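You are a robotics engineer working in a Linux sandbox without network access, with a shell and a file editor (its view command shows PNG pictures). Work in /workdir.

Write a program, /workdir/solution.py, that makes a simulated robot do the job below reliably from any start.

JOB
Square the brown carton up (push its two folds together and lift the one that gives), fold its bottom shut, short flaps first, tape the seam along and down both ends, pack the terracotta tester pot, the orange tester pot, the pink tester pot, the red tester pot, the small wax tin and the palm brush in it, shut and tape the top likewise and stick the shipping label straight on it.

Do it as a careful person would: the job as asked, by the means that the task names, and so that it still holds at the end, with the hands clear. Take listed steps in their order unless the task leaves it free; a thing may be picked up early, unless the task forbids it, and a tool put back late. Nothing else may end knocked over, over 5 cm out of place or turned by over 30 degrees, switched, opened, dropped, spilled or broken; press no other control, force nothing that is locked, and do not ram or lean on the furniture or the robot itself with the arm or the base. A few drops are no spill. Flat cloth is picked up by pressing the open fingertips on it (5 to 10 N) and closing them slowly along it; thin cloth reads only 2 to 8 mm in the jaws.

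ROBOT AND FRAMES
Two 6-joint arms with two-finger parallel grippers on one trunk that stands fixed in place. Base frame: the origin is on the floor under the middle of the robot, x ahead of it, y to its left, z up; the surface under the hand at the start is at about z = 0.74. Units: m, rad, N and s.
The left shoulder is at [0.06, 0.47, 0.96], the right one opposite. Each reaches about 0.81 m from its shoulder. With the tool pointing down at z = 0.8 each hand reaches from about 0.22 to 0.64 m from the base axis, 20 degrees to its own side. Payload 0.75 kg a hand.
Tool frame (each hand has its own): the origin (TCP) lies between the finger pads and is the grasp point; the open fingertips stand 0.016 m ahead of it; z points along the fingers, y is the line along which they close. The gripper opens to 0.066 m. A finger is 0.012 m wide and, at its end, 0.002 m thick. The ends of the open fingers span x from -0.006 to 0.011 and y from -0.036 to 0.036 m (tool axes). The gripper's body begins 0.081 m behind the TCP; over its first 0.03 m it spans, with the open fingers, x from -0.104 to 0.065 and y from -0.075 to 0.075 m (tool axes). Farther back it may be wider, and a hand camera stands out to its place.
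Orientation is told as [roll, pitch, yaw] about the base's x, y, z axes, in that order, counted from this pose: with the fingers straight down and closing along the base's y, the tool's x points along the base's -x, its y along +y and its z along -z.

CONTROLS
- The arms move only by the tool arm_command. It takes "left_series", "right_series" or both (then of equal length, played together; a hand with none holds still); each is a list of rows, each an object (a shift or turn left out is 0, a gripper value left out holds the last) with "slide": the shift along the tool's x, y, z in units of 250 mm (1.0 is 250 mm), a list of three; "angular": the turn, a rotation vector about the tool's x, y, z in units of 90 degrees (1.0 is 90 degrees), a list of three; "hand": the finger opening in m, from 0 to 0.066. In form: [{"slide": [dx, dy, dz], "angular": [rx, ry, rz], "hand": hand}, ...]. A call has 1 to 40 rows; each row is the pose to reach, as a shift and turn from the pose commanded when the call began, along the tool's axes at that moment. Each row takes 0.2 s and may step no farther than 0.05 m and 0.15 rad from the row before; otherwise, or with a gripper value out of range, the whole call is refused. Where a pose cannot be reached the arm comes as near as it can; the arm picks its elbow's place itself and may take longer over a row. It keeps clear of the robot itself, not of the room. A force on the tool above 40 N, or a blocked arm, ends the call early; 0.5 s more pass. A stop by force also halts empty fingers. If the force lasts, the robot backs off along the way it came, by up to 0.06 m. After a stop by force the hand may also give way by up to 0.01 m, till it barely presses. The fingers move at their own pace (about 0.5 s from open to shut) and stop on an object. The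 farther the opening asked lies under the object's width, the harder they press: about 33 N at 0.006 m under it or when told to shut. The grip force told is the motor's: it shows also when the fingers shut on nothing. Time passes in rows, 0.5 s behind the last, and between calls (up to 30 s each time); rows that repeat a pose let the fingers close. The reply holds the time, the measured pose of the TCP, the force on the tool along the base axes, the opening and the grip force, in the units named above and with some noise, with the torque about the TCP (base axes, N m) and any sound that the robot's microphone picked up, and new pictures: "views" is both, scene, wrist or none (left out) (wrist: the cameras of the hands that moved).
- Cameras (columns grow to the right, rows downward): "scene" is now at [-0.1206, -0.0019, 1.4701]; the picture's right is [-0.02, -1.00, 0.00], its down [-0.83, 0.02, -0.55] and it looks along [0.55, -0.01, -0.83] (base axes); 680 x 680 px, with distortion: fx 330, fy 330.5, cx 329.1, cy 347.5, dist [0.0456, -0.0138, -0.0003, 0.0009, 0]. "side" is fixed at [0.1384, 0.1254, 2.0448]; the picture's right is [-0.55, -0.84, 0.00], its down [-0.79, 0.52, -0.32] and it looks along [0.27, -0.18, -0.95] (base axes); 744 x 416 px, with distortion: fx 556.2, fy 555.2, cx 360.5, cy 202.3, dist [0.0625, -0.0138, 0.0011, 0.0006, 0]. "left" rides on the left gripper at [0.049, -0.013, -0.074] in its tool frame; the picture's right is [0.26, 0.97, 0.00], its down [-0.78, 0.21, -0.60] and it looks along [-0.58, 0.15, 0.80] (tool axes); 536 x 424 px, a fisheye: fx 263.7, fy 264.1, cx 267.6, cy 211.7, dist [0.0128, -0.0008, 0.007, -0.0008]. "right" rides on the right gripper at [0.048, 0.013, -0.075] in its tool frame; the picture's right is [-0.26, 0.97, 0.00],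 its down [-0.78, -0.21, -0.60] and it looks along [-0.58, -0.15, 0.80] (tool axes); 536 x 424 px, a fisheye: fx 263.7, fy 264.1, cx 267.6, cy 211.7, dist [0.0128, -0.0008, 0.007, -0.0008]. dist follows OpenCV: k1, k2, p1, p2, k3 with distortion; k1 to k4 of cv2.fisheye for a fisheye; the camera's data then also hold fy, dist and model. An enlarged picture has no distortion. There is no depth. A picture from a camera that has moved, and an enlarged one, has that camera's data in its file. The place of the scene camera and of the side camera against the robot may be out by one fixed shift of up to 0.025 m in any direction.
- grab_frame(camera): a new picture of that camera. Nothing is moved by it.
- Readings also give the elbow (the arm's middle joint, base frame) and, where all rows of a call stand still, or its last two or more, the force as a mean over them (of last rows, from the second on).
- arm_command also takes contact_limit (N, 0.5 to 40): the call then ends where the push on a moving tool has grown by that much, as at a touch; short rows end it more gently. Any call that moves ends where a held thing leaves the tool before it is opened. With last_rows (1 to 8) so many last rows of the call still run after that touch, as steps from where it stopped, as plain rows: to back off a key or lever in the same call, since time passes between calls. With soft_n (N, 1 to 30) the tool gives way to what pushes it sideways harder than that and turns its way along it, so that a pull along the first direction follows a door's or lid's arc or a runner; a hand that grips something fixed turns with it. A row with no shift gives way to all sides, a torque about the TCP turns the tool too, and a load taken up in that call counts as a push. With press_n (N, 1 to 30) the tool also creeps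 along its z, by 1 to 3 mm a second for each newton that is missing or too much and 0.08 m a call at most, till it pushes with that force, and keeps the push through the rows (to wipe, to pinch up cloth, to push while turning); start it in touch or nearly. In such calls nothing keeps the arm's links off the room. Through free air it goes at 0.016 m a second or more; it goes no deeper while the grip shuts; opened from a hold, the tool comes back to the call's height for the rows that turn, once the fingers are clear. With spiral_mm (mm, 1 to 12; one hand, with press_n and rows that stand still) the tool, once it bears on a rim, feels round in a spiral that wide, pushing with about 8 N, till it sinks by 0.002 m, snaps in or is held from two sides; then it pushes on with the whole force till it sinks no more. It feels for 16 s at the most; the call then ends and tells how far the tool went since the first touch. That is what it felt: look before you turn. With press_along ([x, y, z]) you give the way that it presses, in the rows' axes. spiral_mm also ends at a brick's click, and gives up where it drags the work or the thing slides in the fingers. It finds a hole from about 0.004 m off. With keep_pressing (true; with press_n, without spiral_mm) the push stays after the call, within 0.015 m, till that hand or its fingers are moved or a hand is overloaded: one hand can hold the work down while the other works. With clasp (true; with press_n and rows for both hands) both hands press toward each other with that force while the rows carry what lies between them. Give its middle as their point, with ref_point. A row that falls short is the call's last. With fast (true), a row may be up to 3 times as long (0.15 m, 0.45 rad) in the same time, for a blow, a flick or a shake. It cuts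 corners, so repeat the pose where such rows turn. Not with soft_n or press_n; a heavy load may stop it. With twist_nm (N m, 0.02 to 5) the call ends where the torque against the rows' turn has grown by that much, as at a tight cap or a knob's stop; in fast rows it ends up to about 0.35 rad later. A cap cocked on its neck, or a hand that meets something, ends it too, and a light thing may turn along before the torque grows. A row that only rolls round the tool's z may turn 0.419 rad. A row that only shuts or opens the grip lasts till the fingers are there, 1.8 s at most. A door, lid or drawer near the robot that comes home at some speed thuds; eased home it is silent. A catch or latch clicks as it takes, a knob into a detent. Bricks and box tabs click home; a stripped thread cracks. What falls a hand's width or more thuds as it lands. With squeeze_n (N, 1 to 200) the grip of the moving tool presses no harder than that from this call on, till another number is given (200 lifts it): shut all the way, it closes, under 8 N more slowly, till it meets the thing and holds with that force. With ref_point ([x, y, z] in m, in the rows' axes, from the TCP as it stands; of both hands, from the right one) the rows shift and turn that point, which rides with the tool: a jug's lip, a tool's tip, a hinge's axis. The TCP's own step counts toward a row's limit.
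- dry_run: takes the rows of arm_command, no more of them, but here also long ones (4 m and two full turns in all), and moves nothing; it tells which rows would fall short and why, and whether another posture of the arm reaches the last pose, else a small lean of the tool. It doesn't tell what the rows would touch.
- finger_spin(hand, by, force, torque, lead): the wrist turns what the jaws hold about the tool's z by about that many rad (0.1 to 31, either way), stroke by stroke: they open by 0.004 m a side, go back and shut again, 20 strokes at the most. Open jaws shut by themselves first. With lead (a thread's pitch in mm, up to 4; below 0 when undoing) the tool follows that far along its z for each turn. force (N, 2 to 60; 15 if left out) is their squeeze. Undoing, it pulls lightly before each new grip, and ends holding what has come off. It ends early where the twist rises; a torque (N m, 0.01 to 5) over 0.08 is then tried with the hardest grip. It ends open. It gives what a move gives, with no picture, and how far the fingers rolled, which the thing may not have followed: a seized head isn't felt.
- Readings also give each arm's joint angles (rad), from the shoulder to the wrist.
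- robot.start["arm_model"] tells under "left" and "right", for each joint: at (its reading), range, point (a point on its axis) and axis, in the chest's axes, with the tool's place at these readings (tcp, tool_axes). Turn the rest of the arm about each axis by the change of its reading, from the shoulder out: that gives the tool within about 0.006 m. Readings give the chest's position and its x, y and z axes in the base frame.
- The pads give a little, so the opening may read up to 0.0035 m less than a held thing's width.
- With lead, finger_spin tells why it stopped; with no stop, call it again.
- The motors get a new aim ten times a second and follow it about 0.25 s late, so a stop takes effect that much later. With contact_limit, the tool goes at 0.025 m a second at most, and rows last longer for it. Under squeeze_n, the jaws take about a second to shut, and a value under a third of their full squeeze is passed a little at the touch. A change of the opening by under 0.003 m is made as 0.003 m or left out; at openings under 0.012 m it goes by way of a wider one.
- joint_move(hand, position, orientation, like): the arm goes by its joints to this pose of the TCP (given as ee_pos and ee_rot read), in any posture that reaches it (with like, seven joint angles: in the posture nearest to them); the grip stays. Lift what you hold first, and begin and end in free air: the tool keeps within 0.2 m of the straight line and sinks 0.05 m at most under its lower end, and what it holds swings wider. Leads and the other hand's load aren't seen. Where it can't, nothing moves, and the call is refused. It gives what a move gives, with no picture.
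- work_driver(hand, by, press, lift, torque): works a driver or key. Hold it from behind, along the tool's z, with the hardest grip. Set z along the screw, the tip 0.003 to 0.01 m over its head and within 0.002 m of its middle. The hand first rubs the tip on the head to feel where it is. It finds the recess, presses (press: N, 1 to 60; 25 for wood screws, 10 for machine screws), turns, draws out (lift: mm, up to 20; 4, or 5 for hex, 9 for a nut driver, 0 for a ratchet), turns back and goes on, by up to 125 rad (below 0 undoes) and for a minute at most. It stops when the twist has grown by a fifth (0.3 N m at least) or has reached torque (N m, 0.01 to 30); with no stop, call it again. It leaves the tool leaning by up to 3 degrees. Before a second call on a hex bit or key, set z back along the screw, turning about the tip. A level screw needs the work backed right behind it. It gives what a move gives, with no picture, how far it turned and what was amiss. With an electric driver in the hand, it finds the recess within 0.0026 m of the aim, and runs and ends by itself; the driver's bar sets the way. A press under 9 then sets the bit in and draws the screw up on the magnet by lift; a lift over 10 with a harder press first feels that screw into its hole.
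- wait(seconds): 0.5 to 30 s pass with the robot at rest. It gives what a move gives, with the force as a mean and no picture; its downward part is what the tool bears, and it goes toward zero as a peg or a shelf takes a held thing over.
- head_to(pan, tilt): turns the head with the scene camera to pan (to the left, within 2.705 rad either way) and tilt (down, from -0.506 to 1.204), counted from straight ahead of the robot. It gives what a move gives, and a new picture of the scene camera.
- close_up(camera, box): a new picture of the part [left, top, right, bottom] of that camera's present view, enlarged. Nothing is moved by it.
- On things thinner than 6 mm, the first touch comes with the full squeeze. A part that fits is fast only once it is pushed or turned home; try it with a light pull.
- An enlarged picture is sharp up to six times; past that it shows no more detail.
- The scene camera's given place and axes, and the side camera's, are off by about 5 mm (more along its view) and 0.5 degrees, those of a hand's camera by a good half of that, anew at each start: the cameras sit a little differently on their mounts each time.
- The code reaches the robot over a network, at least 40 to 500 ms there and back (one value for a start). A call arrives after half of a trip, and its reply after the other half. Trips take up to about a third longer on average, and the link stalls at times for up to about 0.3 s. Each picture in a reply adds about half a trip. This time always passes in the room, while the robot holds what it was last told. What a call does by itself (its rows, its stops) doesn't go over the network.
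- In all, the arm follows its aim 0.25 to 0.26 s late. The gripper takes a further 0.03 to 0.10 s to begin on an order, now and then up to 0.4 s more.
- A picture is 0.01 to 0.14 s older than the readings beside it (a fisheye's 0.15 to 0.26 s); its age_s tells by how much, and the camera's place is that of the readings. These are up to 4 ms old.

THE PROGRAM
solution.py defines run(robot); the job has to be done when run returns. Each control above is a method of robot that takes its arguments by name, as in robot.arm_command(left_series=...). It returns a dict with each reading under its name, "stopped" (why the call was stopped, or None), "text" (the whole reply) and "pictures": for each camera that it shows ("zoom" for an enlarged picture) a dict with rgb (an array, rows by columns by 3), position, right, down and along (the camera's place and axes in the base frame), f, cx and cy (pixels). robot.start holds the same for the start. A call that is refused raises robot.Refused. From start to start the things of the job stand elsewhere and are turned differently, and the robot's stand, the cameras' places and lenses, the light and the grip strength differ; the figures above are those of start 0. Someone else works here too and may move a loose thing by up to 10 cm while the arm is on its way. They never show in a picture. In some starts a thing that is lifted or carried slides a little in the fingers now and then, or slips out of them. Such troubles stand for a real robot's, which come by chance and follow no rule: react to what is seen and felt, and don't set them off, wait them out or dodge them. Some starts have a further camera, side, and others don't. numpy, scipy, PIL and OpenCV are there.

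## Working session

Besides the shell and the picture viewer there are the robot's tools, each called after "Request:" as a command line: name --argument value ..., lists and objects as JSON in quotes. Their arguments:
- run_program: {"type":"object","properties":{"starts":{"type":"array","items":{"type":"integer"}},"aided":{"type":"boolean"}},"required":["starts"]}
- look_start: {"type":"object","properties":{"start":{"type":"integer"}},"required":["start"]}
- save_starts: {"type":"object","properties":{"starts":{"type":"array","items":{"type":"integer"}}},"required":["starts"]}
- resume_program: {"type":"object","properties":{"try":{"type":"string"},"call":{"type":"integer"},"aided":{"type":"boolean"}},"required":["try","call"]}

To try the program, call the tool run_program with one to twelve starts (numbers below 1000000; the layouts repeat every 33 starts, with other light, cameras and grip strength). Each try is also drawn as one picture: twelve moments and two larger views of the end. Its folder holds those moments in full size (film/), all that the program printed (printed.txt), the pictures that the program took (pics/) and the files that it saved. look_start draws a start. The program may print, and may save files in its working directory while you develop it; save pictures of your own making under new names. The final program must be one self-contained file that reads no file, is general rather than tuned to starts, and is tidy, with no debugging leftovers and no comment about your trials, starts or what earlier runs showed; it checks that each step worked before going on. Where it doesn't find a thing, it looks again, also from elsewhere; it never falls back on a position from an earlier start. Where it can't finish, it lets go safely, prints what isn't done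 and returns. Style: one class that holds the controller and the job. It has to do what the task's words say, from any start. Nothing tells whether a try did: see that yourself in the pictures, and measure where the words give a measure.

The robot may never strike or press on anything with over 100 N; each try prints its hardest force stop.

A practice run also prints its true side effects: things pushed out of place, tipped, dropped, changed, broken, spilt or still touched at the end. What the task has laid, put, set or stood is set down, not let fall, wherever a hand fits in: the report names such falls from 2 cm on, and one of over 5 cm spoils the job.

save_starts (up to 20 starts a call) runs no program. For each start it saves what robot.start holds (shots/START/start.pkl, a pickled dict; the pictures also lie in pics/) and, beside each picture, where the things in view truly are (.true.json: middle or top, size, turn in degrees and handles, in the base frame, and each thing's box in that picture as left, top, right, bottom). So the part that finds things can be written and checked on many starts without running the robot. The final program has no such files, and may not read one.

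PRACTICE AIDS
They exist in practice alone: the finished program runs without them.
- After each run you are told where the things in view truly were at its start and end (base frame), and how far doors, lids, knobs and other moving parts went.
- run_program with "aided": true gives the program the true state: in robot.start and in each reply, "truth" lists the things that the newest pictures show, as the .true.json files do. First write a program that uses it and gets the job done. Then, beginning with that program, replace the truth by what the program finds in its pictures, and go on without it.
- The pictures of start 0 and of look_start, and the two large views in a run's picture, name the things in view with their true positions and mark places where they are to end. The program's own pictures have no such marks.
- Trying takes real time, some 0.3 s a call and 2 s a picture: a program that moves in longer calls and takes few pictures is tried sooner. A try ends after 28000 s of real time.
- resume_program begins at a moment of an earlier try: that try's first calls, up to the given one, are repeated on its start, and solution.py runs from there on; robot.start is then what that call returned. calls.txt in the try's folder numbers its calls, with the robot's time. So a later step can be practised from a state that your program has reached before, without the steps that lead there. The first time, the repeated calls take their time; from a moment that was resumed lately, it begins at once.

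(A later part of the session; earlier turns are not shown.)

```bash
cd /workdir && ls && wc -l src/* exp/dev.py && cat b.sh l.sh && cat src/10_geom.py
```

```text
b.sh
exp
l.sh
pics
runs
shots
solution.py
src
start0
tmp
tools
  287 src/10_geom.py
  174 src/20_see.py
  162 src/25_fit.py
  209 src/30_ctrl.py
  155 src/40_look.py
   92 src/45_carry.py
  145 src/50_square.py
   61 src/55_flaps.py
  108 src/60_tape.py
   73 src/65_pack.py
  121 exp/dev.py
 1587 total
#!/bin/bash
# b.sh expfile [run[_startN] call]
cd /workdir
python3 - "$@" <<'P'
import sys,pickle,glob
a=sys.argv[1:]; R=None
if len(a)>1:
    r=a[1].split('_'); d=glob.glob(f'runs/{int(r[0]):03d}_'+('start'+r[1] if len(r)>1 else '*'))[0]; n=int(a[2])
    with open(d+'/state.pk','rb') as f:
        while True:
            try: k,s=pickle.load(f)
            except EOFError: break
            if k==n: R=s
    assert R; print(d,n)
src=''.join(open(f).read() for f in sorted(glob.glob('src/[0-8]*.py')))
open('solution.py','w').write(src+f'\nRESUME={R!r}\n'+open('exp/dev.py').read()+open('exp/'+a[0]+'.py').read())
P
[ -n "$2" ] && python3 tools/dry.py
#!/bin/bash
# l.sh [width] [tail]: logs of the newest run
cd /workdir; n=$(ls runs | tail -1 | cut -c1-3)
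for d in runs/${n}_*; do echo "== $d"; cut -c1-${1:-190} $d/log.txt | tail -${2:-200}; done
"""Makes up a flat carton, tapes it, packs it and labels it with two arms."""
import collections
import itertools

import cv2
import numpy as np
from scipy.optimize import least_squares
from scipy.spatial.transform import Rotation

X, Y, Z = np.eye(3)
HANDS = ("left", "right")
TOOL_DOWN = np.diag([-1.0, 1.0, -1.0])
Row = collections.namedtuple("Row", "sent aim opening push way joints")
Thing = collections.namedtuple("Thing", "width height grip rings")

# The arm: shoulder places, link lengths, joint ranges and joint stiffness (N m / rad).
SHOULDER = {"left": np.array([0.06, 0.47, 0.96]), "right": np.array([0.06, -0.47, 0.96])}
UPPER_ARM = np.array([0.0595, 0.0, 0.3])
FOREARM, WRIST_TO_TCP = 0.3, 0.1998
JOINT_RANGE = np.array([[-3.054, 3.054], [-1.815, 1.221], [0.2, 3.106],
                        [-3.054, 3.054], [-1.832, 2.199], [-3.054, 3.054]])
JOINT_STIFFNESS = np.array([60.0, 265.0, 227.0, 10.4, 37.0, 10.4])
TIP = np.array([0.0045, 0.0, 0.016])
OPEN = 0.066
JOINT_SIGN = {"left": np.array([-1, 1, 1, -1, 1, -1]), "right": np.ones(6)}
FINGER_END = np.array([[0.0149, 0.043, -0.009], [0.009, 0.035, 0.016], [0.009, 0.0328, 0.016],
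                       [-0.0002, 0.0328, 0.016], [-0.0051, 0.033, -0.009]])
HAND_PARTS = [((-0.022, 0.022), (-0.075, 0.075), (-0.106, -0.081)), ((-0.113, -0.06), (-0.021, 0.021), (-0.145, -0.1)),
              ((0.034, 0.065), (-0.027, 0.027), (-0.098, -0.068)), ((-0.03, 0.03), (-0.03, 0.03), (-0.23, -0.106))]
HAND_STRUTS = [((-0.07, -0.02), (-0.015, 0.015), (-0.17, -0.12)), ((-0.025, 0.025), (-0.055, 0.055), (-0.15, -0.1))]
HAND_CAMERA = np.array([0.049, 0.0, -0.074])
PARKED = {"left": (np.array([0.3, 0.42, 1.0]), TOOL_DOWN), "right": (np.array([0.28, -0.52, 1.0]), TOOL_DOWN)}
HEAD_PAN, HEAD_TILT = -0.2, 0.9

# The table and the carton.
TABLE = 0.74
LENGTH, WIDTH, HEIGHT, FLAP, CARD, SLOT = 0.22, 0.16, 0.102, 0.08, 0.0034, 0.0074
FLAT_TOP, SHORT_HINGE, LONG_HINGE = 0.0122, 0.1117, 0.0817
CLASP, SHOVE = 6, 0.11

# Where the box is worked on, and where it is laid on its side to be turned over: x, y and the heading of its length.
WORK, ON_SIDE = np.array([[0.395, -0.19, -59.0], [0.46, -0.14, -73.0]])

# Colours, as ranges of lightness, warmth and greenness against the bare table.
COLOURS = {"card": ((0.2, 1.9), (0.105, 0.6), (-0.04, 0.04)), "tape": ((0.2, 1.9), (0.28, 0.7), (-0.04, 0.04)),
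           "red": ((0.2, 1.9), (0.28, 0.9), (-0.4, -0.11)), "paint": ((0.2, 1.9), (0.18, 0.9), (-0.4, -0.035)),
           "black": ((0, 0.53), (-0.2, 0.2), (-0.1, 0.1)), "paper": ((1.45, 9), (-0.08, 0.1), (-0.04, 0.04)),
           "lid": ((0.35, 1.3), (0.06, 0.17), (-0.005, 0.04)), "wood": ((0.4, 1.9), (0.09, 0.3), (0.007, 0.04)),
           "table": ((0.5, 1.5), (-0.06, 0.07), (-0.025, 0.025))}
PAINTS = {"terracotta pot": (0.38, -0.08), "orange pot": (0.49, -0.06), "pink pot": (0.27, -0.25), "red pot": (0.45, -0.21)}

# The things to pack: width, height, width and level of the grip, and the rings (radius, from, to, colour) that they are made of.
POT = Thing(0.045, 0.052, (0.045, 0.043), [(0.021, 0, 0.006, "paint"), (0.021, 0.006, 0.035, "any"), (0.021, 0.035, 0.04, "paint"),
                                           (0.0225, 0.04, 0.052, "black"), (0.0162, 0.052, 0.052, "paint")])
THINGS = {**dict.fromkeys(PAINTS, POT),
          "wax tin": Thing(0.054, 0.028, (0.054, 0.02), [(0.027, 0, 0.028, "any"), (0.0235, 0.028, 0.028, "lid")]),
          "palm brush": Thing(0.04, 0.062, (0.03, 0.036), [(0.02, 0.004, 0.02, "wood"), (0.0145, 0.027, 0.036, "any"),
                                                           (0.0165, 0.04, 0.06, "wood")])}
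LABEL, LABEL_LEVEL = np.array([0.114, 0.076]), 0.815

# The things' places in the box: along, across, and the way that the hand leans.
PLACES = [(0, 0.04, 90), (-0.003, -0.04, -103), (0.06, 0.037, 48), (0.06, -0.037, -48), (-0.06, 0.037, 132), (-0.06, -0.037, -132)]
PACKING_TILT, PAD, FLOOR = 30, np.array([0.0045, 0.0, 0.008]), 0.0075

# The tape gun, in its own axes: from the middle of its roller, x toward its nose, z up as it lies.
GUN_LEVEL, ROLLER = 0.768, 0.012
GUN_ROLL, GUN_GRIP = np.array([[-0.106, 0.06, 0.0], [-0.181, 0.0345, -0.017]])
TAPE_DOWN, ON_END, ON_TOP = 0.05, LENGTH / 2 + CARD + ROLLER, CARD / 2 + ROLLER


def vec(*values):
    return np.array(values, float)


def unit(v):
    return np.asarray(v, float) / np.linalg.norm(v)


def sin(degrees):
    return np.sin(np.radians(degrees))


def cos(degrees):
    return np.cos(np.radians(degrees))


def turn(axis, degrees):
    return Rotation.from_rotvec(unit(axis) * np.radians(degrees)).as_matrix()


def rotvec(R):
    return Rotation.from_matrix(R).as_rotvec()


def between(start, end, t):
    """The pose that lies a share t of the way from one pose to another."""
    return start[0] + t * (end[0] - start[0]), start[1] @ Rotation.from_rotvec(t * rotvec(start[1].T @ end[1])).as_matrix()


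def steps_between(start, end, length, angle):
    return max(np.linalg.norm(end[0] - start[0]) / length, np.linalg.norm(rotvec(start[1].T @ end[1])) / angle)


def heading(degrees):
    return vec(np.cos(np.radians(degrees)), np.sin(np.radians(degrees)), 0.0)


def bearing(v):
    return np.degrees(np.arctan2(v[1], v[0]))


def wrap(degrees, period=360.0):
    return (degrees + period / 2) % period - period / 2


def frame(z, y):
    """Tool axes with the fingers along z that close as nearly as possible along y."""
    z = unit(z)
    y = unit(np.asarray(y, float) - z * (z @ y))
    return np.stack([np.cross(y, z), y, z], axis=1)


def slant(toward, degrees):
    """The direction that leans from straight down toward a level direction."""
    return np.sin(np.radians(degrees)) * unit(toward) - np.cos(np.radians(degrees)) * Z


def leaning(toward, tilt, roll=0.0):
    """Tool axes that lean by tilt toward a bearing; unrolled, the hand's camera is on the lower side."""
    return frame(slant(heading(toward), tilt), heading(toward + 90)) @ turn(Z, roll)


def tipped(point, R, opening=None, push=None):
    """A waypoint that puts the middle between the fingertips at a point."""
    return point - R @ TIP, R, opening, push


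def reaching(hand, point, tilt, opening=None, push=None, roll=0.0):
    """A waypoint for the fingertips with the hand leaning in its arm's plane, so that the forearm need not roll."""
    return tipped(point, leaning(bearing(point - SHOULDER[hand]), tilt, roll), opening, push)


def hand_points(p, R, opening):
    """Points on the outside of a hand."""
    points = [point for part in HAND_PARTS for point in itertools.product(*(np.linspace(*span, 4) for span in part))]
    points += [(x, side * (opening / 2 + 0.003 + 0.022 * t), 0.016 - 0.071 * t)
               for t in np.linspace(0, 1, 8) for x in (-0.028 * t, 0.0045, 0.009 + 0.019 * t) for side in (-1, 1)]
    return p + np.array(points) @ R.T


def level_of(place, z):
    return vec(place[0], place[1], z)


def block(middle, top, radius=0.0, half=(0.0, 0.0), axis=X):
    """Something that stands on the table: a rectangle that is widened by a radius."""
    return np.asarray(middle[:2], float), np.array([axis[:2], np.cross(Z, axis)[:2]]), np.array(half), radius, top


def outline(ground):
    """Points on the table round a block's rectangle."""
    middle, axes, half = ground[:3]
    own = [pair for t in np.linspace(-1, 1, 17) for side in (-1, 1) for pair in ((t, side), (side, t))]
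    return np.c_[middle + own * half @ axes, np.full(len(own), TABLE)]


def clearance(points, blocks):
    """The least distance of points from blocks."""
    least = 1.0
    for middle, axes, half, radius, top in blocks:
        beyond = np.abs((points[:, :2] - middle) @ axes.T) - half
        aside = np.linalg.norm(np.maximum(beyond, 0), axis=1) + np.minimum(beyond.max(axis=1), 0) - radius
        above = points[:, 2] - top
        least = min(least, np.where((aside > 0) & (above > 0), np.hypot(aside, above), np.maximum(aside, above)).min())
    return least


def fold_holds(place, level=0.009):
    """Waypoints on the flat carton's middle line: for the left fingertips, the right hand's lower one, and that at the rising fold."""
    along = heading(place[2])
    fold = level_of(place, TABLE) - (LENGTH + WIDTH) / 2 * along

    def left(d, z, tilt=20, push=None):
        return tipped(fold + d * along + z * Z, leaning(place[2], tilt), 0.04, push)

    def right(d, z, push=None, opening=0.03):
        R = leaning(place[2] + 180, 25, 90)
        return tipped(fold + d * along + z * Z + 0.015 * R[:, 1] * np.sign(R[2, 1]), R, opening, push)

    def corner(angle, inward, down=0.0, slid=0.0, **more):
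        return right(slid + LENGTH - inward + WIDTH * cos(angle), WIDTH * sin(angle) + level - 0.0056 - down, **more)

    return left, right, corner


PLATFORM = block((-0.13, 0), 0.85, 0, (0.31, 0.8))
WORK_GROUND = [block(WORK, 1.0, 0.02, (0.115, 0.1), heading(WORK[2])), block(ON_SIDE, 1.0, 0.01, (0.115, 0.09), heading(ON_SIDE[2]))]


def about_y(a):
    return np.array([[np.cos(a), 0, np.sin(a)], [0, 1, 0], [-np.sin(a), 0, np.cos(a)]])


def about_z(a):
    return np.array([[np.cos(a), -np.sin(a), 0], [np.sin(a), np.cos(a), 0], [0, 0, 1]])


def arm_chain(hand, q):
    """Pose of the TCP, and a point on and the direction of each joint's axis."""
    upper = about_z(q[0]) @ about_y(q[1])
    fore = upper @ about_y(q[2])
    rolled = fore @ about_z(q[3])
    R = rolled @ about_y(q[4]) @ about_z(q[5])
    elbow = SHOULDER[hand] + upper @ UPPER_ARM
    wrist = elbow + FOREARM * fore[:, 2]
    points = np.array([SHOULDER[hand], SHOULDER[hand], elbow, wrist, wrist, wrist])
    axes = np.array([Z, upper[:, 1], upper[:, 1], fore[:, 2], rolled[:, 1], R[:, 2]])
    return wrist + WRIST_TO_TCP * R[:, 2], R, points, axes


def postures(hand, p, R):
    """The joint angles (elbow up, wrist bent either way) for a pose of the TCP; none beyond the reach."""
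    w = p - WRIST_TO_TCP * R[:, 2] - SHOULDER[hand]
    upper, lean = np.linalg.norm(UPPER_ARM), np.arctan2(UPPER_ARM[0], UPPER_ARM[2])
    cosine = (w @ w - upper ** 2 - FOREARM ** 2) / (2 * upper * FOREARM)
    if abs(cosine) > 1:
        return []
    bend = np.arccos(cosine)
    waist = np.arctan2(w[1], w[0])
    rise = np.arctan2(np.hypot(w[0], w[1]), w[2]) - np.arctan2(FOREARM * np.sin(bend), upper + FOREARM * cosine)
    M = (about_z(waist) @ about_y(rise + bend)).T @ R
    return [vec(waist, rise - lean, bend + lean, np.arctan2(way * M[1, 2], way * M[0, 2]),
                way * np.arccos(np.clip(M[2, 2], -1, 1)), np.arctan2(way * M[2, 1], -way * M[2, 0])) for way in (1, -1)]


def arm_joints(hand, p, R, near):
    """The joint angles for a pose that follow on from others without a jump; None beyond the reach."""
    found = [near + wrap(q - near, 2 * np.pi) for q in postures(hand, p, R)]
    return min(found, key=lambda q: np.abs(q - near).sum(), default=None)


def eased_joints(hand, p, R, near):
    """Like arm_joints, but with the wrist nearly straight the tool's axes give a little, so that the forearm rolls slowly."""
    q = arm_joints(hand, p, R, near)
    if q is None or abs(q[3] - near[3]) < 0.05 + 0.5 * abs(q[4]):
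        return q
    roll = near[3] + (0.05 + 0.5 * abs(q[4])) * np.sign(q[3] - near[3])

    def miss(others):
        place, axes = arm_chain(hand, np.insert(others, 3, roll))[:2]
        return np.r_[place - p, 0.02 * rotvec(axes.T @ R)]

    return np.insert(least_squares(miss, np.delete(near, 3)).x, 3, roll)


def joint_margin(q):
    """How far (rad) the joints stay from their ends; negative beyond them."""
    if q is None:
        return -1.0
    return min(np.min(q - JOINT_RANGE[:, 0]), np.min(JOINT_RANGE[:, 1] - q), q[2] - 0.45)


def path_margin(hand, q, path):
    """The least margin of the joints, and of the wrist from being straight, along waypoints."""
    least = 1.0
    for start, end in zip(path[:1] + path, path):
        for t in np.linspace(0, 1, int(steps_between(start, end, 0.04, 0.2)) + 2)[1:]:
            q = arm_joints(hand, *between(start, end, t), q)
            if q is None:
                return -1.0
            least = min(least, joint_margin(q), 0.05 + abs(q[4]) / 2)
    return least


def joint_lag(hand, q, way, force, contact):
    """How far the soft joints rest from their command: sag, a load on the tool, and friction against their way."""
    p, R, points, axes = arm_chain(hand, q)

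    def lever(point, pull=-Z):
        return np.einsum("ij,ij->i", np.cross(point - points, pull), axes)

    tool, wrist, elbow = lever(p), lever(points[3]), lever(points[2])
    g1, g2 = tool[1] + (wrist[1] + elbow[1]) / 2, tool[2] + wrist[2] / 2
    sag = vec(0, 22 * g1 + 0.7, 21 * g2, 85 * tool[3], 15 * tool[4] + 0.7, 0) / 1000
    friction = vec(5, 10.7 * abs(g1) + 3.1, 7 * abs(g2) + 4.7, 2.3, 3.3, 4.7) / 1000
    extra = lever(p + R @ contact, force) / JOINT_STIFFNESS
    return sag + extra - way * friction
```

```bash
cd /workdir && cat src/00* 2>/dev/null; cat src/20_see.py src/25_fit.py
```

```text
# ---------------------------------------------------------------------- pictures
# A view is a picture's dict with two more entries: the camera's true place "p" and axes "R".

def project(view, points):
    c = (np.asarray(points, float) - view["p"]) @ view["R"]
    k, model = view.get("dist"), view.get("model")
    if model == "fisheye":
        r = np.hypot(c[..., 0], c[..., 1]) + 1e-12
        t = np.arctan2(r, c[..., 2])
        x, y = (c[..., i] / r * t * (1 + k[0] * t ** 2 + k[1] * t ** 4 + k[2] * t ** 6 + k[3] * t ** 8) for i in (0, 1))
    else:
        x, y = (c[..., i] / np.maximum(c[..., 2], 1e-4) for i in (0, 1))
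        if model:
            r2 = np.minimum(x * x + y * y, 2.5)
            g = 1 + k[0] * r2 + k[1] * r2 ** 2 + k[4] * r2 ** 3
            x, y = x * g + 2 * k[2] * x * y + k[3] * (r2 + 2 * x * x), y * g + k[2] * (r2 + 2 * y * y) + 2 * k[3] * x * y
    return np.stack([view["cx"] + view["f"] * x, view["cy"] + view.get("fy", view["f"]) * y], axis=-1)


def sample(image, uv):
    """The image's values at pixel places, not-a-number outside it."""
    uv = np.asarray(uv, np.float32)
    flat = uv.reshape(-1, 2)
    flat = np.pad(flat, ((0, -len(flat) % 256), (0, 0))).reshape(-1, 256, 2)
    values = cv2.remap(image, flat, None, cv2.INTER_LINEAR, borderValue=(np.nan,) * 4)
    return values.reshape(-1, *image.shape[2:])[:uv.size // 2].reshape(uv.shape[:-1] + image.shape[2:])


def level_grid(x0, x1, y0, y1, z, step):
    xs, ys = np.meshgrid(np.arange(x0, x1, step), np.arange(y0, y1, step), indexing="ij")
    return np.stack([xs, ys, np.full_like(xs, z)], axis=-1)


def smooth(view):
    if "smooth" not in view:
        view["smooth"] = cv2.GaussianBlur(view["rgb"].astype(np.float32), (0, 0), 0.7)
    return view["smooth"]


def warmth(rgb):
    return (rgb[..., 0] - rgb[..., 2]) / (rgb.sum(axis=-1) + 20)


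def edge_normals(view, points, along, outward):
    """Pixel places of points on edges, and the picture's directions across these edges."""
    uv = project(view, points)
    normals = (project(view, points + 0.001 * along) - uv)[:, ::-1] * [1, -1]
    normals /= np.linalg.norm(normals, axis=1, keepdims=True) + 1e-9
    side = np.einsum("ij,ij->i", project(view, points + 0.001 * outward) - uv, normals)
    return uv, normals * np.where(side < 0, -1, 1)[:, None]


def peaks(strength, steps):
    """For each row: where it is greatest, between the steps, and how great."""
    rows = np.arange(len(strength))
    best = np.clip(strength.argmax(axis=1), 2, strength.shape[1] - 3)
    near = np.clip(strength[rows[:, None], best[:, None] + np.arange(-2, 3)], 0, None) ** 2 + 1e-9
    return (near * steps[best[:, None] + np.arange(-2, 3)]).sum(axis=1) / near.sum(axis=1), strength[rows, best]


def flat_outline():
    """Points round the flat carton: place from its middle, outward direction, lowest and highest level."""
    half, rim, rows = (LENGTH + WIDTH) / 2, HEIGHT / 2 + FLAP, []
    for side in (-1, 1):
        rows += [(d, side * rim, 0, side, np.nan, CARD if d < 0 else FLAT_TOP)
                 for d in np.arange(0.012 - half, half - 0.006, 0.006) if not -0.04 < d < -0.02]
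        rows += [(side * (half - SLOT / 2 * (abs(w) > HEIGHT / 2)), w, side, 0,
                  *((FLAT_TOP - 2 * CARD, FLAT_TOP) if side > 0 else (0, 2 * CARD)))
                 for w in np.arange(-0.12, 0.121, 0.006) if abs(abs(w) - HEIGHT / 2) > 0.007]
    rows = np.array(rows)
    rows[(rows[:, 3] != 0) & (rows[:, 0] > -0.03), 5] = FLAT_TOP
    return rows


def flat_edges(view, place, reach):
    """Matches the flat carton's outline: points in its own axes, the pixels found for them, the edges' normals."""
    rows, axes = flat_outline(), turn(Z, place[2])
    middle = vec(place[0], place[1], TABLE)
    outward = np.c_[rows[:, 2:4], np.zeros(len(rows))] @ axes.T
    facing = np.einsum("ij,ij->i", view["p"] - middle - rows[:, :2] @ axes[:, :2].T, outward) > 0
    own = np.c_[rows[:, :2], np.where(facing, rows[:, 4], rows[:, 5])]
    sharp = np.isfinite(own[:, 2])
    own[~sharp, 2] = rows[~sharp, 5] if reach > 12 else 0
    uv, normals = edge_normals(view, middle + own @ axes.T, np.cross(Z, outward), outward)
    steps = np.arange(-reach - 2, reach + 2.01, 0.5)
    colours = sample(smooth(view), uv[:, None] + steps[None, :, None] * normals[:, None])
    warm, light = warmth(colours), colours.sum(axis=-1)
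    fall = np.nan_to_num(warm[:, :-4] - warm[:, 4:], nan=-1)
    fall[~(light[:, 4:] > 0.4 * light[:, :-4])] = -1
    across, strength = peaks(fall, steps[2:-2])
    good = (strength > 0.05) & (sharp | (reach > 12))
    return own[good], (uv + across[:, None] * normals)[good], normals[good]


def table_colour(view):
    """The bare table's colour: the commonest one on the part of it before the robot."""
    colours = sample(smooth(view), project(view, level_grid(0.25, 0.68, -0.72, 0.2, TABLE, 0.006))).reshape(-1, 3)
    colours = colours[np.isfinite(colours).all(axis=1)]
    light = colours.sum(axis=1)
    colours = colours[light > 0.5 * np.median(light)]
    warm = warmth(colours)
    return np.median(colours[warm < np.percentile(warm, 35)], axis=0)


def misplacement(hand, q, offsets):
    """The turn and shift that take what rides on a hand from where it is read to where it is."""
    (p, R), (true_p, true_R) = arm_chain(hand, q)[:2], arm_chain(hand, q + offsets)[:2]
    return true_R @ R.T, true_p - true_R @ R.T @ p


def set_place(view, offsets, mounts):
    """Gives a view its camera's true place, from the joints' offsets and the cameras' seats on their mounts."""
    camera = view["camera"]
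    u, _, v = np.linalg.svd(np.array([view["right"], view["down"], view["along"]]).T)
    p, R = np.array(view["position"]) + u @ v @ mounts[camera][:3], u @ v
    if camera in HANDS:
        twist, shift = misplacement(camera, view["q"], offsets[camera])
        p, R = twist @ p + shift, twist @ R
    view["p"], view["R"] = p, R @ Rotation.from_rotvec(mounts[camera][3:]).as_matrix()
    return view


def finger_edges(view, offsets, reach):
    """Matches the ends of the open fingers in their hand's picture: tool points, pixels found, normals."""
    own, along, outward = [], [], []
    for side in (-1, 1):
        corners = FINGER_END * [1, side, 1]
        for a, b, count in ((corners[0], corners[1], 8), (corners[2], corners[3], 4), (corners[3], corners[4], 8)):
            own += [a + t * (b - a) for t in np.linspace(0.15, 0.85, count)]
            along += [unit(b - a)] * count
            outward += [unit((a + b) / 2 - corners.mean(axis=0))] * count
    p, R = arm_chain(view["camera"], view["q"] + offsets[view["camera"]])[:2]
    uv, normals = edge_normals(view, p + np.array(own) @ R.T, np.array(along) @ R.T, np.array(outward) @ R.T)
    steps = np.arange(-reach - 2, reach + 2.01, 0.5)
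    light = sample(smooth(view), uv[:, None] + steps[None, :, None] * normals[:, None]).sum(axis=-1)
    across, strength = peaks(np.nan_to_num(light[:, 4:] - light[:, :-4]) * (light[:, :-4] < 200), steps[2:-2])
    good = strength > 70
    return np.array(own)[good], (uv + across[:, None] * normals)[good], normals[good]


def calibrate(views, place):
    """Fits the flat carton's place, the joints' offsets and the cameras' seats to the carton and the fingers."""
    seat, joints = [0.002, 0.002, 0.003] + [0.005] * 3, [0.04, 0.01, 0.012, 0.07, 0.05, 0.06]
    spread = np.array([0.03, 0.03, 3] + joints * 2 + seat * 2 + [0.02] * 3 + [0.009] * 3)
    on_hands = [view for view in views if view["camera"] in HANDS]

    def unpack(x):
        at, offsets = place + x[:3], dict(zip(HANDS, x[3:15].reshape(2, 6)))
        mounts = dict(zip(HANDS + ("scene",), x[15:].reshape(3, 6)))
        for view in views:
            set_place(view, offsets, mounts)
        return at, offsets, mounts

    def misses(x):
        at, offsets, _ = unpack(x)
        frames = [(vec(at[0], at[1], TABLE), turn(Z, at[2]))] * len(views)
        frames += [arm_chain(view["camera"], view["q"] + offsets[view["camera"]])[:2] for view in on_hands]
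        return [np.einsum("ij,ij->i", project(view, p + own @ R.T) - found, normals)
                for view, (p, R), (own, found, normals) in zip(views + on_hands, frames, matches)]

    def cost(x):
        miss = np.concatenate(misses(x)) / tolerance
        return np.r_[np.sign(miss) * tolerance * np.sqrt(np.log1p(miss ** 2)), 3 * x / spread]

    x = np.zeros(len(spread))
    for reach in (50, 35, 18, 8, 4):
        at, offsets, _ = unpack(x)
        matches = [flat_edges(view, at, reach) for view in views]
        matches += [finger_edges(view, offsets, min(reach, 14)) for view in on_hands]
        tolerance = reach / (2 if reach > 20 else 4)
        x = least_squares(cost, x, x_scale=spread, max_nfev=12).x
    return (*unpack(x), [int(np.sum(np.abs(miss) < 1.5)) for miss in misses(x)[:len(views)]])


# ---------------------------------------------------------------------- fitting models to pictures
# A model is a list of convex parts (points, colour); later parts cover earlier ones.

def cylinder(radius, low, high, middle=(0.0, 0.0)):
    return np.array([(middle[0] + radius * cos(a), middle[1] + radius * sin(a), z) for a in range(0, 360, 15) for z in (low, high)])


def cuboid(*spans):
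    return np.array(list(itertools.product(*spans)))


def placed(parts, p, R):
    return [(p + points @ R.T, colour) for points, colour in parts]


def flat_parts(place):
    half, rim = (LENGTH + WIDTH) / 2, HEIGHT / 2 + FLAP
    layers = [cuboid((-half, -0.03), (-rim, rim), (0, 2 * CARD)), cuboid((-0.03, half), (-rim, rim), (CARD, FLAT_TOP))]
    return placed([(points, "card") for points in layers], level_of(place, TABLE), turn(Z, place[2]))


def carton_parts(skew, upper, lower):
    """Walls that lean by skew, and the flaps (near, right, far, left) at both ends, turned inward by their angles."""
    corners = [vec(along * (LENGTH / 2 + CARD) + across * WIDTH / 2 * sin(skew), across * (WIDTH / 2 * cos(skew) + CARD), 0)
               for along, across in ((-1, -1), (1, -1), (1, 1), (-1, 1))]
    parts = []
    for a, b, *angles in zip(corners, corners[1:] + corners[:1], upper, lower):
        way = unit(b - a)
        inward = np.cross(Z, way)
        parts.append(np.array([corner + up * HEIGHT / 2 * Z for corner in (a, b) for up in (-1, 1)]))
        for up, angle in zip((1, -1), angles):
            out, under = up * Z * cos(angle) + inward * sin(angle), inward * cos(angle) - up * Z * sin(angle)
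            parts.append(np.array([corner + up * HEIGHT / 2 * Z + CARD / 2 * (inward + side * under) + reach * out
                                   for corner in (a + 0.005 * way, b - 0.005 * way) for reach in (0, FLAP) for side in (-1, 1)]))
    return [(points, "card") for points in parts]


def thing_parts(name, middle, axis, eye):
    """A thing whose axis points from its foot to its top, as it is seen from a place."""
    parts = [(cylinder(*shape), colour) for *shape, colour in THINGS[name].rings]
    return placed(parts if axis @ (eye - middle) > 0 else parts[::-1], middle - THINGS[name].height / 2 * axis, frame(axis, X + 0.1 * Y + 0.2 * Z))


def gun_parts(roller, G):
    return placed([(cylinder(ROLLER, -0.026, 0.026), "any"), (cylinder(ROLLER, 0.026, 0.026), "black"),
                   (cuboid((-0.294, -0.169), (0.0245, 0.0445), (-0.016, 0.016)), "red"),
                   (cylinder(0.054, -0.024, 0.024, GUN_ROLL), "tape"), (cylinder(0.038, 0.024, 0.024, GUN_ROLL), "red")], roller, G)


def label_parts(middle, yaw):
    return placed([(cuboid(*(np.outer(LABEL, (-0.5, 0.5))), (0,)), "paper")], middle, turn(Z, yaw))


def gun_pose(place):
    """The roller's middle and the axes of the gun that lies with the middle of its grip and its heading as given."""
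    G = turn(Z, place[2])
    return level_of(place, GUN_LEVEL) - G @ (GUN_GRIP * (1, 1, 0)), G


def arm_parts(hand, q, opening):
    """The hand and the links of an arm, a little larger than they are."""
    p, R, joints, _ = arm_chain(hand, q)
    parts = [cuboid(*(np.array(part) + (-0.006, 0.006))) for part in HAND_PARTS + HAND_STRUTS]
    parts += [np.r_[cuboid((-0.005, 0.014), side * (opening / 2 + vec(-0.004, 0.008)), (0.021,)),
                    cuboid((-0.033, 0.033), side * (opening / 2 + vec(-0.004, 0.032)), (-0.05, -0.085))] for side in (-1, 1)]
    ball = cuboid(*[(-0.042, 0.042)] * 3)
    links = [(np.r_[a + ball, b + ball], "any") for a, b in zip(joints[1:3], joints[2:4])]
    return placed([(points, "any") for points in parts], p, R) + links


def top_view(view, middle, size, step, hidden=()):
    """What a camera in the view's place would see straight down: where each colour shows, a half where that is unknown."""
    grid = level_grid(middle[0] - size / 2, middle[0] + size / 2, middle[1] - size / 2, middle[1] + size / 2, middle[2], step)
    corner = (view["p"] - grid[0, 0]) / step
    top = {"p": view["p"], "R": np.stack([Y, X, -Z], axis=1), "f": corner[2], "cx": corner[1], "cy": corner[0], "grid": grid}
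    tone = (sample(smooth(view), project(view, grid)) + 1) / view["table"]
    known = top["known"] = np.isfinite(tone[..., 0]) & ((grid - view["p"]) @ view["R"][:, 2] > 0)
    for mask in painted(top, hidden).values():
        known &= mask == 0
    tone = np.nan_to_num(tone, nan=1.0)
    total = tone.sum(axis=-1)
    light, warm, green = total / 3, (tone[..., 0] - tone[..., 2]) / total, (1.5 * tone[..., 1]) / total - 0.5
    bare = light[known & (np.abs(warm) < 0.05) & (light > 0.5) & (light < 1.5)]
    top["tones"] = np.stack([light / (np.percentile(bare, 70) if len(bare) > known.size / 20 else 1.0), warm, green], axis=-1)
    top["seen"] = {colour: np.where(known, cv2.inRange(top["tones"], *np.array(ranges, float).T) / 255, 0.5).astype(np.float32)
                   for colour, ranges in COLOURS.items()}
    return top


def painted(top, parts):
    """For each colour of a model, the mask of where it shows in a top view."""
    colours = sorted({colour for _, colour in parts})
    labels = np.zeros(top["known"].shape, np.uint8)
    for points, colour in parts:
        below = np.c_[points[:, :2], np.minimum(points[:, 2], top["p"][2] - 0.01)]
        outline = cv2.convexHull(np.clip(16 * project(top, below), -3e5, 3e5).astype(np.int32))
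        cv2.fillConvexPoly(labels, outline, colours.index(colour) + 1, shift=4)
    return {colour: (labels == k + 1).astype(np.float32) for k, colour in enumerate(colours)}


def weighted(top, parts):
    """For each telling colour of a model: 2 where it should show, and -1 in a band round that; and the model's area."""
    masks = painted(top, parts)
    telling = 1 - masks.pop("any", 0)
    area = sum(mask.sum() for mask in masks.values()) + 1
    band = np.ones((2 * int(area ** 0.5 / 12) + 3,) * 2)
    return {colour: 3 * mask - telling * cv2.dilate(mask, band) for colour, mask in masks.items()}, area


def agreement(top, parts):
    """How well the visible part of a model agrees with a top view: 1 at best, -1 where nothing of it shows."""
    weights, area = weighted(top, parts)
    visible = sum(np.sum(top["known"] & (weight > 1)) for weight in weights.values())
    return (sum(np.sum(top["known"] * top["seen"][colour] * weight) for colour, weight in weights.items()) - visible) / max(visible, area / 3)


def search(top, model, guesses):
    """Shifts each guess (x and y first) to where it agrees best with a top view; gives the best score and its guess."""
    found = []
    for guess in guesses:
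        weights, area = weighted(top, model(guess))
        anchor = np.round((guess[:2] - top["grid"][0, 0, :2]) / (top["grid"][1, 0, 0] - top["grid"][0, 0, 0])).astype(int)
        score = sum(cv2.filter2D(top["seen"][colour], -1, weight, anchor=anchor[::-1].tolist(), borderType=cv2.BORDER_CONSTANT)
                    for colour, weight in weights.items()) / area
        found.append((score.max(), np.r_[top["grid"].reshape(-1, 3)[score.argmax(), :2], guess[2:]]))
    return max(found, key=lambda entry: entry[0])


def fit(tops, model, guess, spread, blurs=(8, 6, 4, 4, 3, 2, 2)):
    """Refines a model's parameters on top views, from coarse to fine; spread is how far each may be off."""
    colours = sorted({colour for _, colour in model(guess)} & set(COLOURS))

    def flatten(pictures, blur):
        return np.concatenate([cv2.GaussianBlur(cv2.resize(picture[colour] * top["known"], None, fx=1 / blur, fy=1 / blur,
                                                           interpolation=cv2.INTER_AREA), (0, 0), 0.8).ravel()
                               for top, picture in zip(tops, pictures) for colour in colours])

    def drawn(x, blur):
        parts = model(guess + x * spread)
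        return flatten([painted(top, parts) for top in tops], blur)

    x, spread = np.zeros(len(guess)), np.array(spread)
    for blur in blurs:
        slopes = np.array([drawn(x + d, blur) - drawn(x - d, blur) for d in 0.1 * np.eye(len(x))]) / 0.2
        miss = drawn(x, blur) - flatten([top["seen"] for top in tops], blur)
        x -= np.linalg.solve(slopes @ slopes.T + np.eye(len(x)), slopes @ miss + x)
    return guess + x * spread, np.mean([agreement(top, model(guess + x * spread)) for top in tops])


def find_flat(view):
    """The flat carton's middle and the heading from its low fold to its raised one; None if it isn't in view."""
    middle = vec(0.5, -0.2, TABLE + 0.01)
    score, place = search(top_view(view, middle, 1.2, 0.005), flat_parts, [vec(*middle[:2], yaw) for yaw in range(-180, 0, 5)])
    place, quality = fit([top_view(view, level_of(place, middle[2]), 0.52, 0.0013)], flat_parts, place, (0.02, 0.02, 8))
    axes, along, across = turn(Z, place[2]), np.arange(-0.05, 0.0501, 0.001), np.r_[-0.12:-0.06:0.005, 0.06:0.12:0.005]
    strips = level_of(place, TABLE + FLAT_TOP) + along[:, None, None] * axes[:, 0] + across[None, :, None] * axes[:, 1]
    light = np.nan_to_num(sample(smooth(view), project(view, strips))).sum(axis=-1).mean(axis=1)
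    slots = cv2.blur(light[None], (25, 1))[0] - cv2.blur(light[None], (5, 1))[0]
    place[2] += 180 * (slots[along > 0.02].max() > slots[along < -0.02].max())
    return place if quality > 0.7 else None
```

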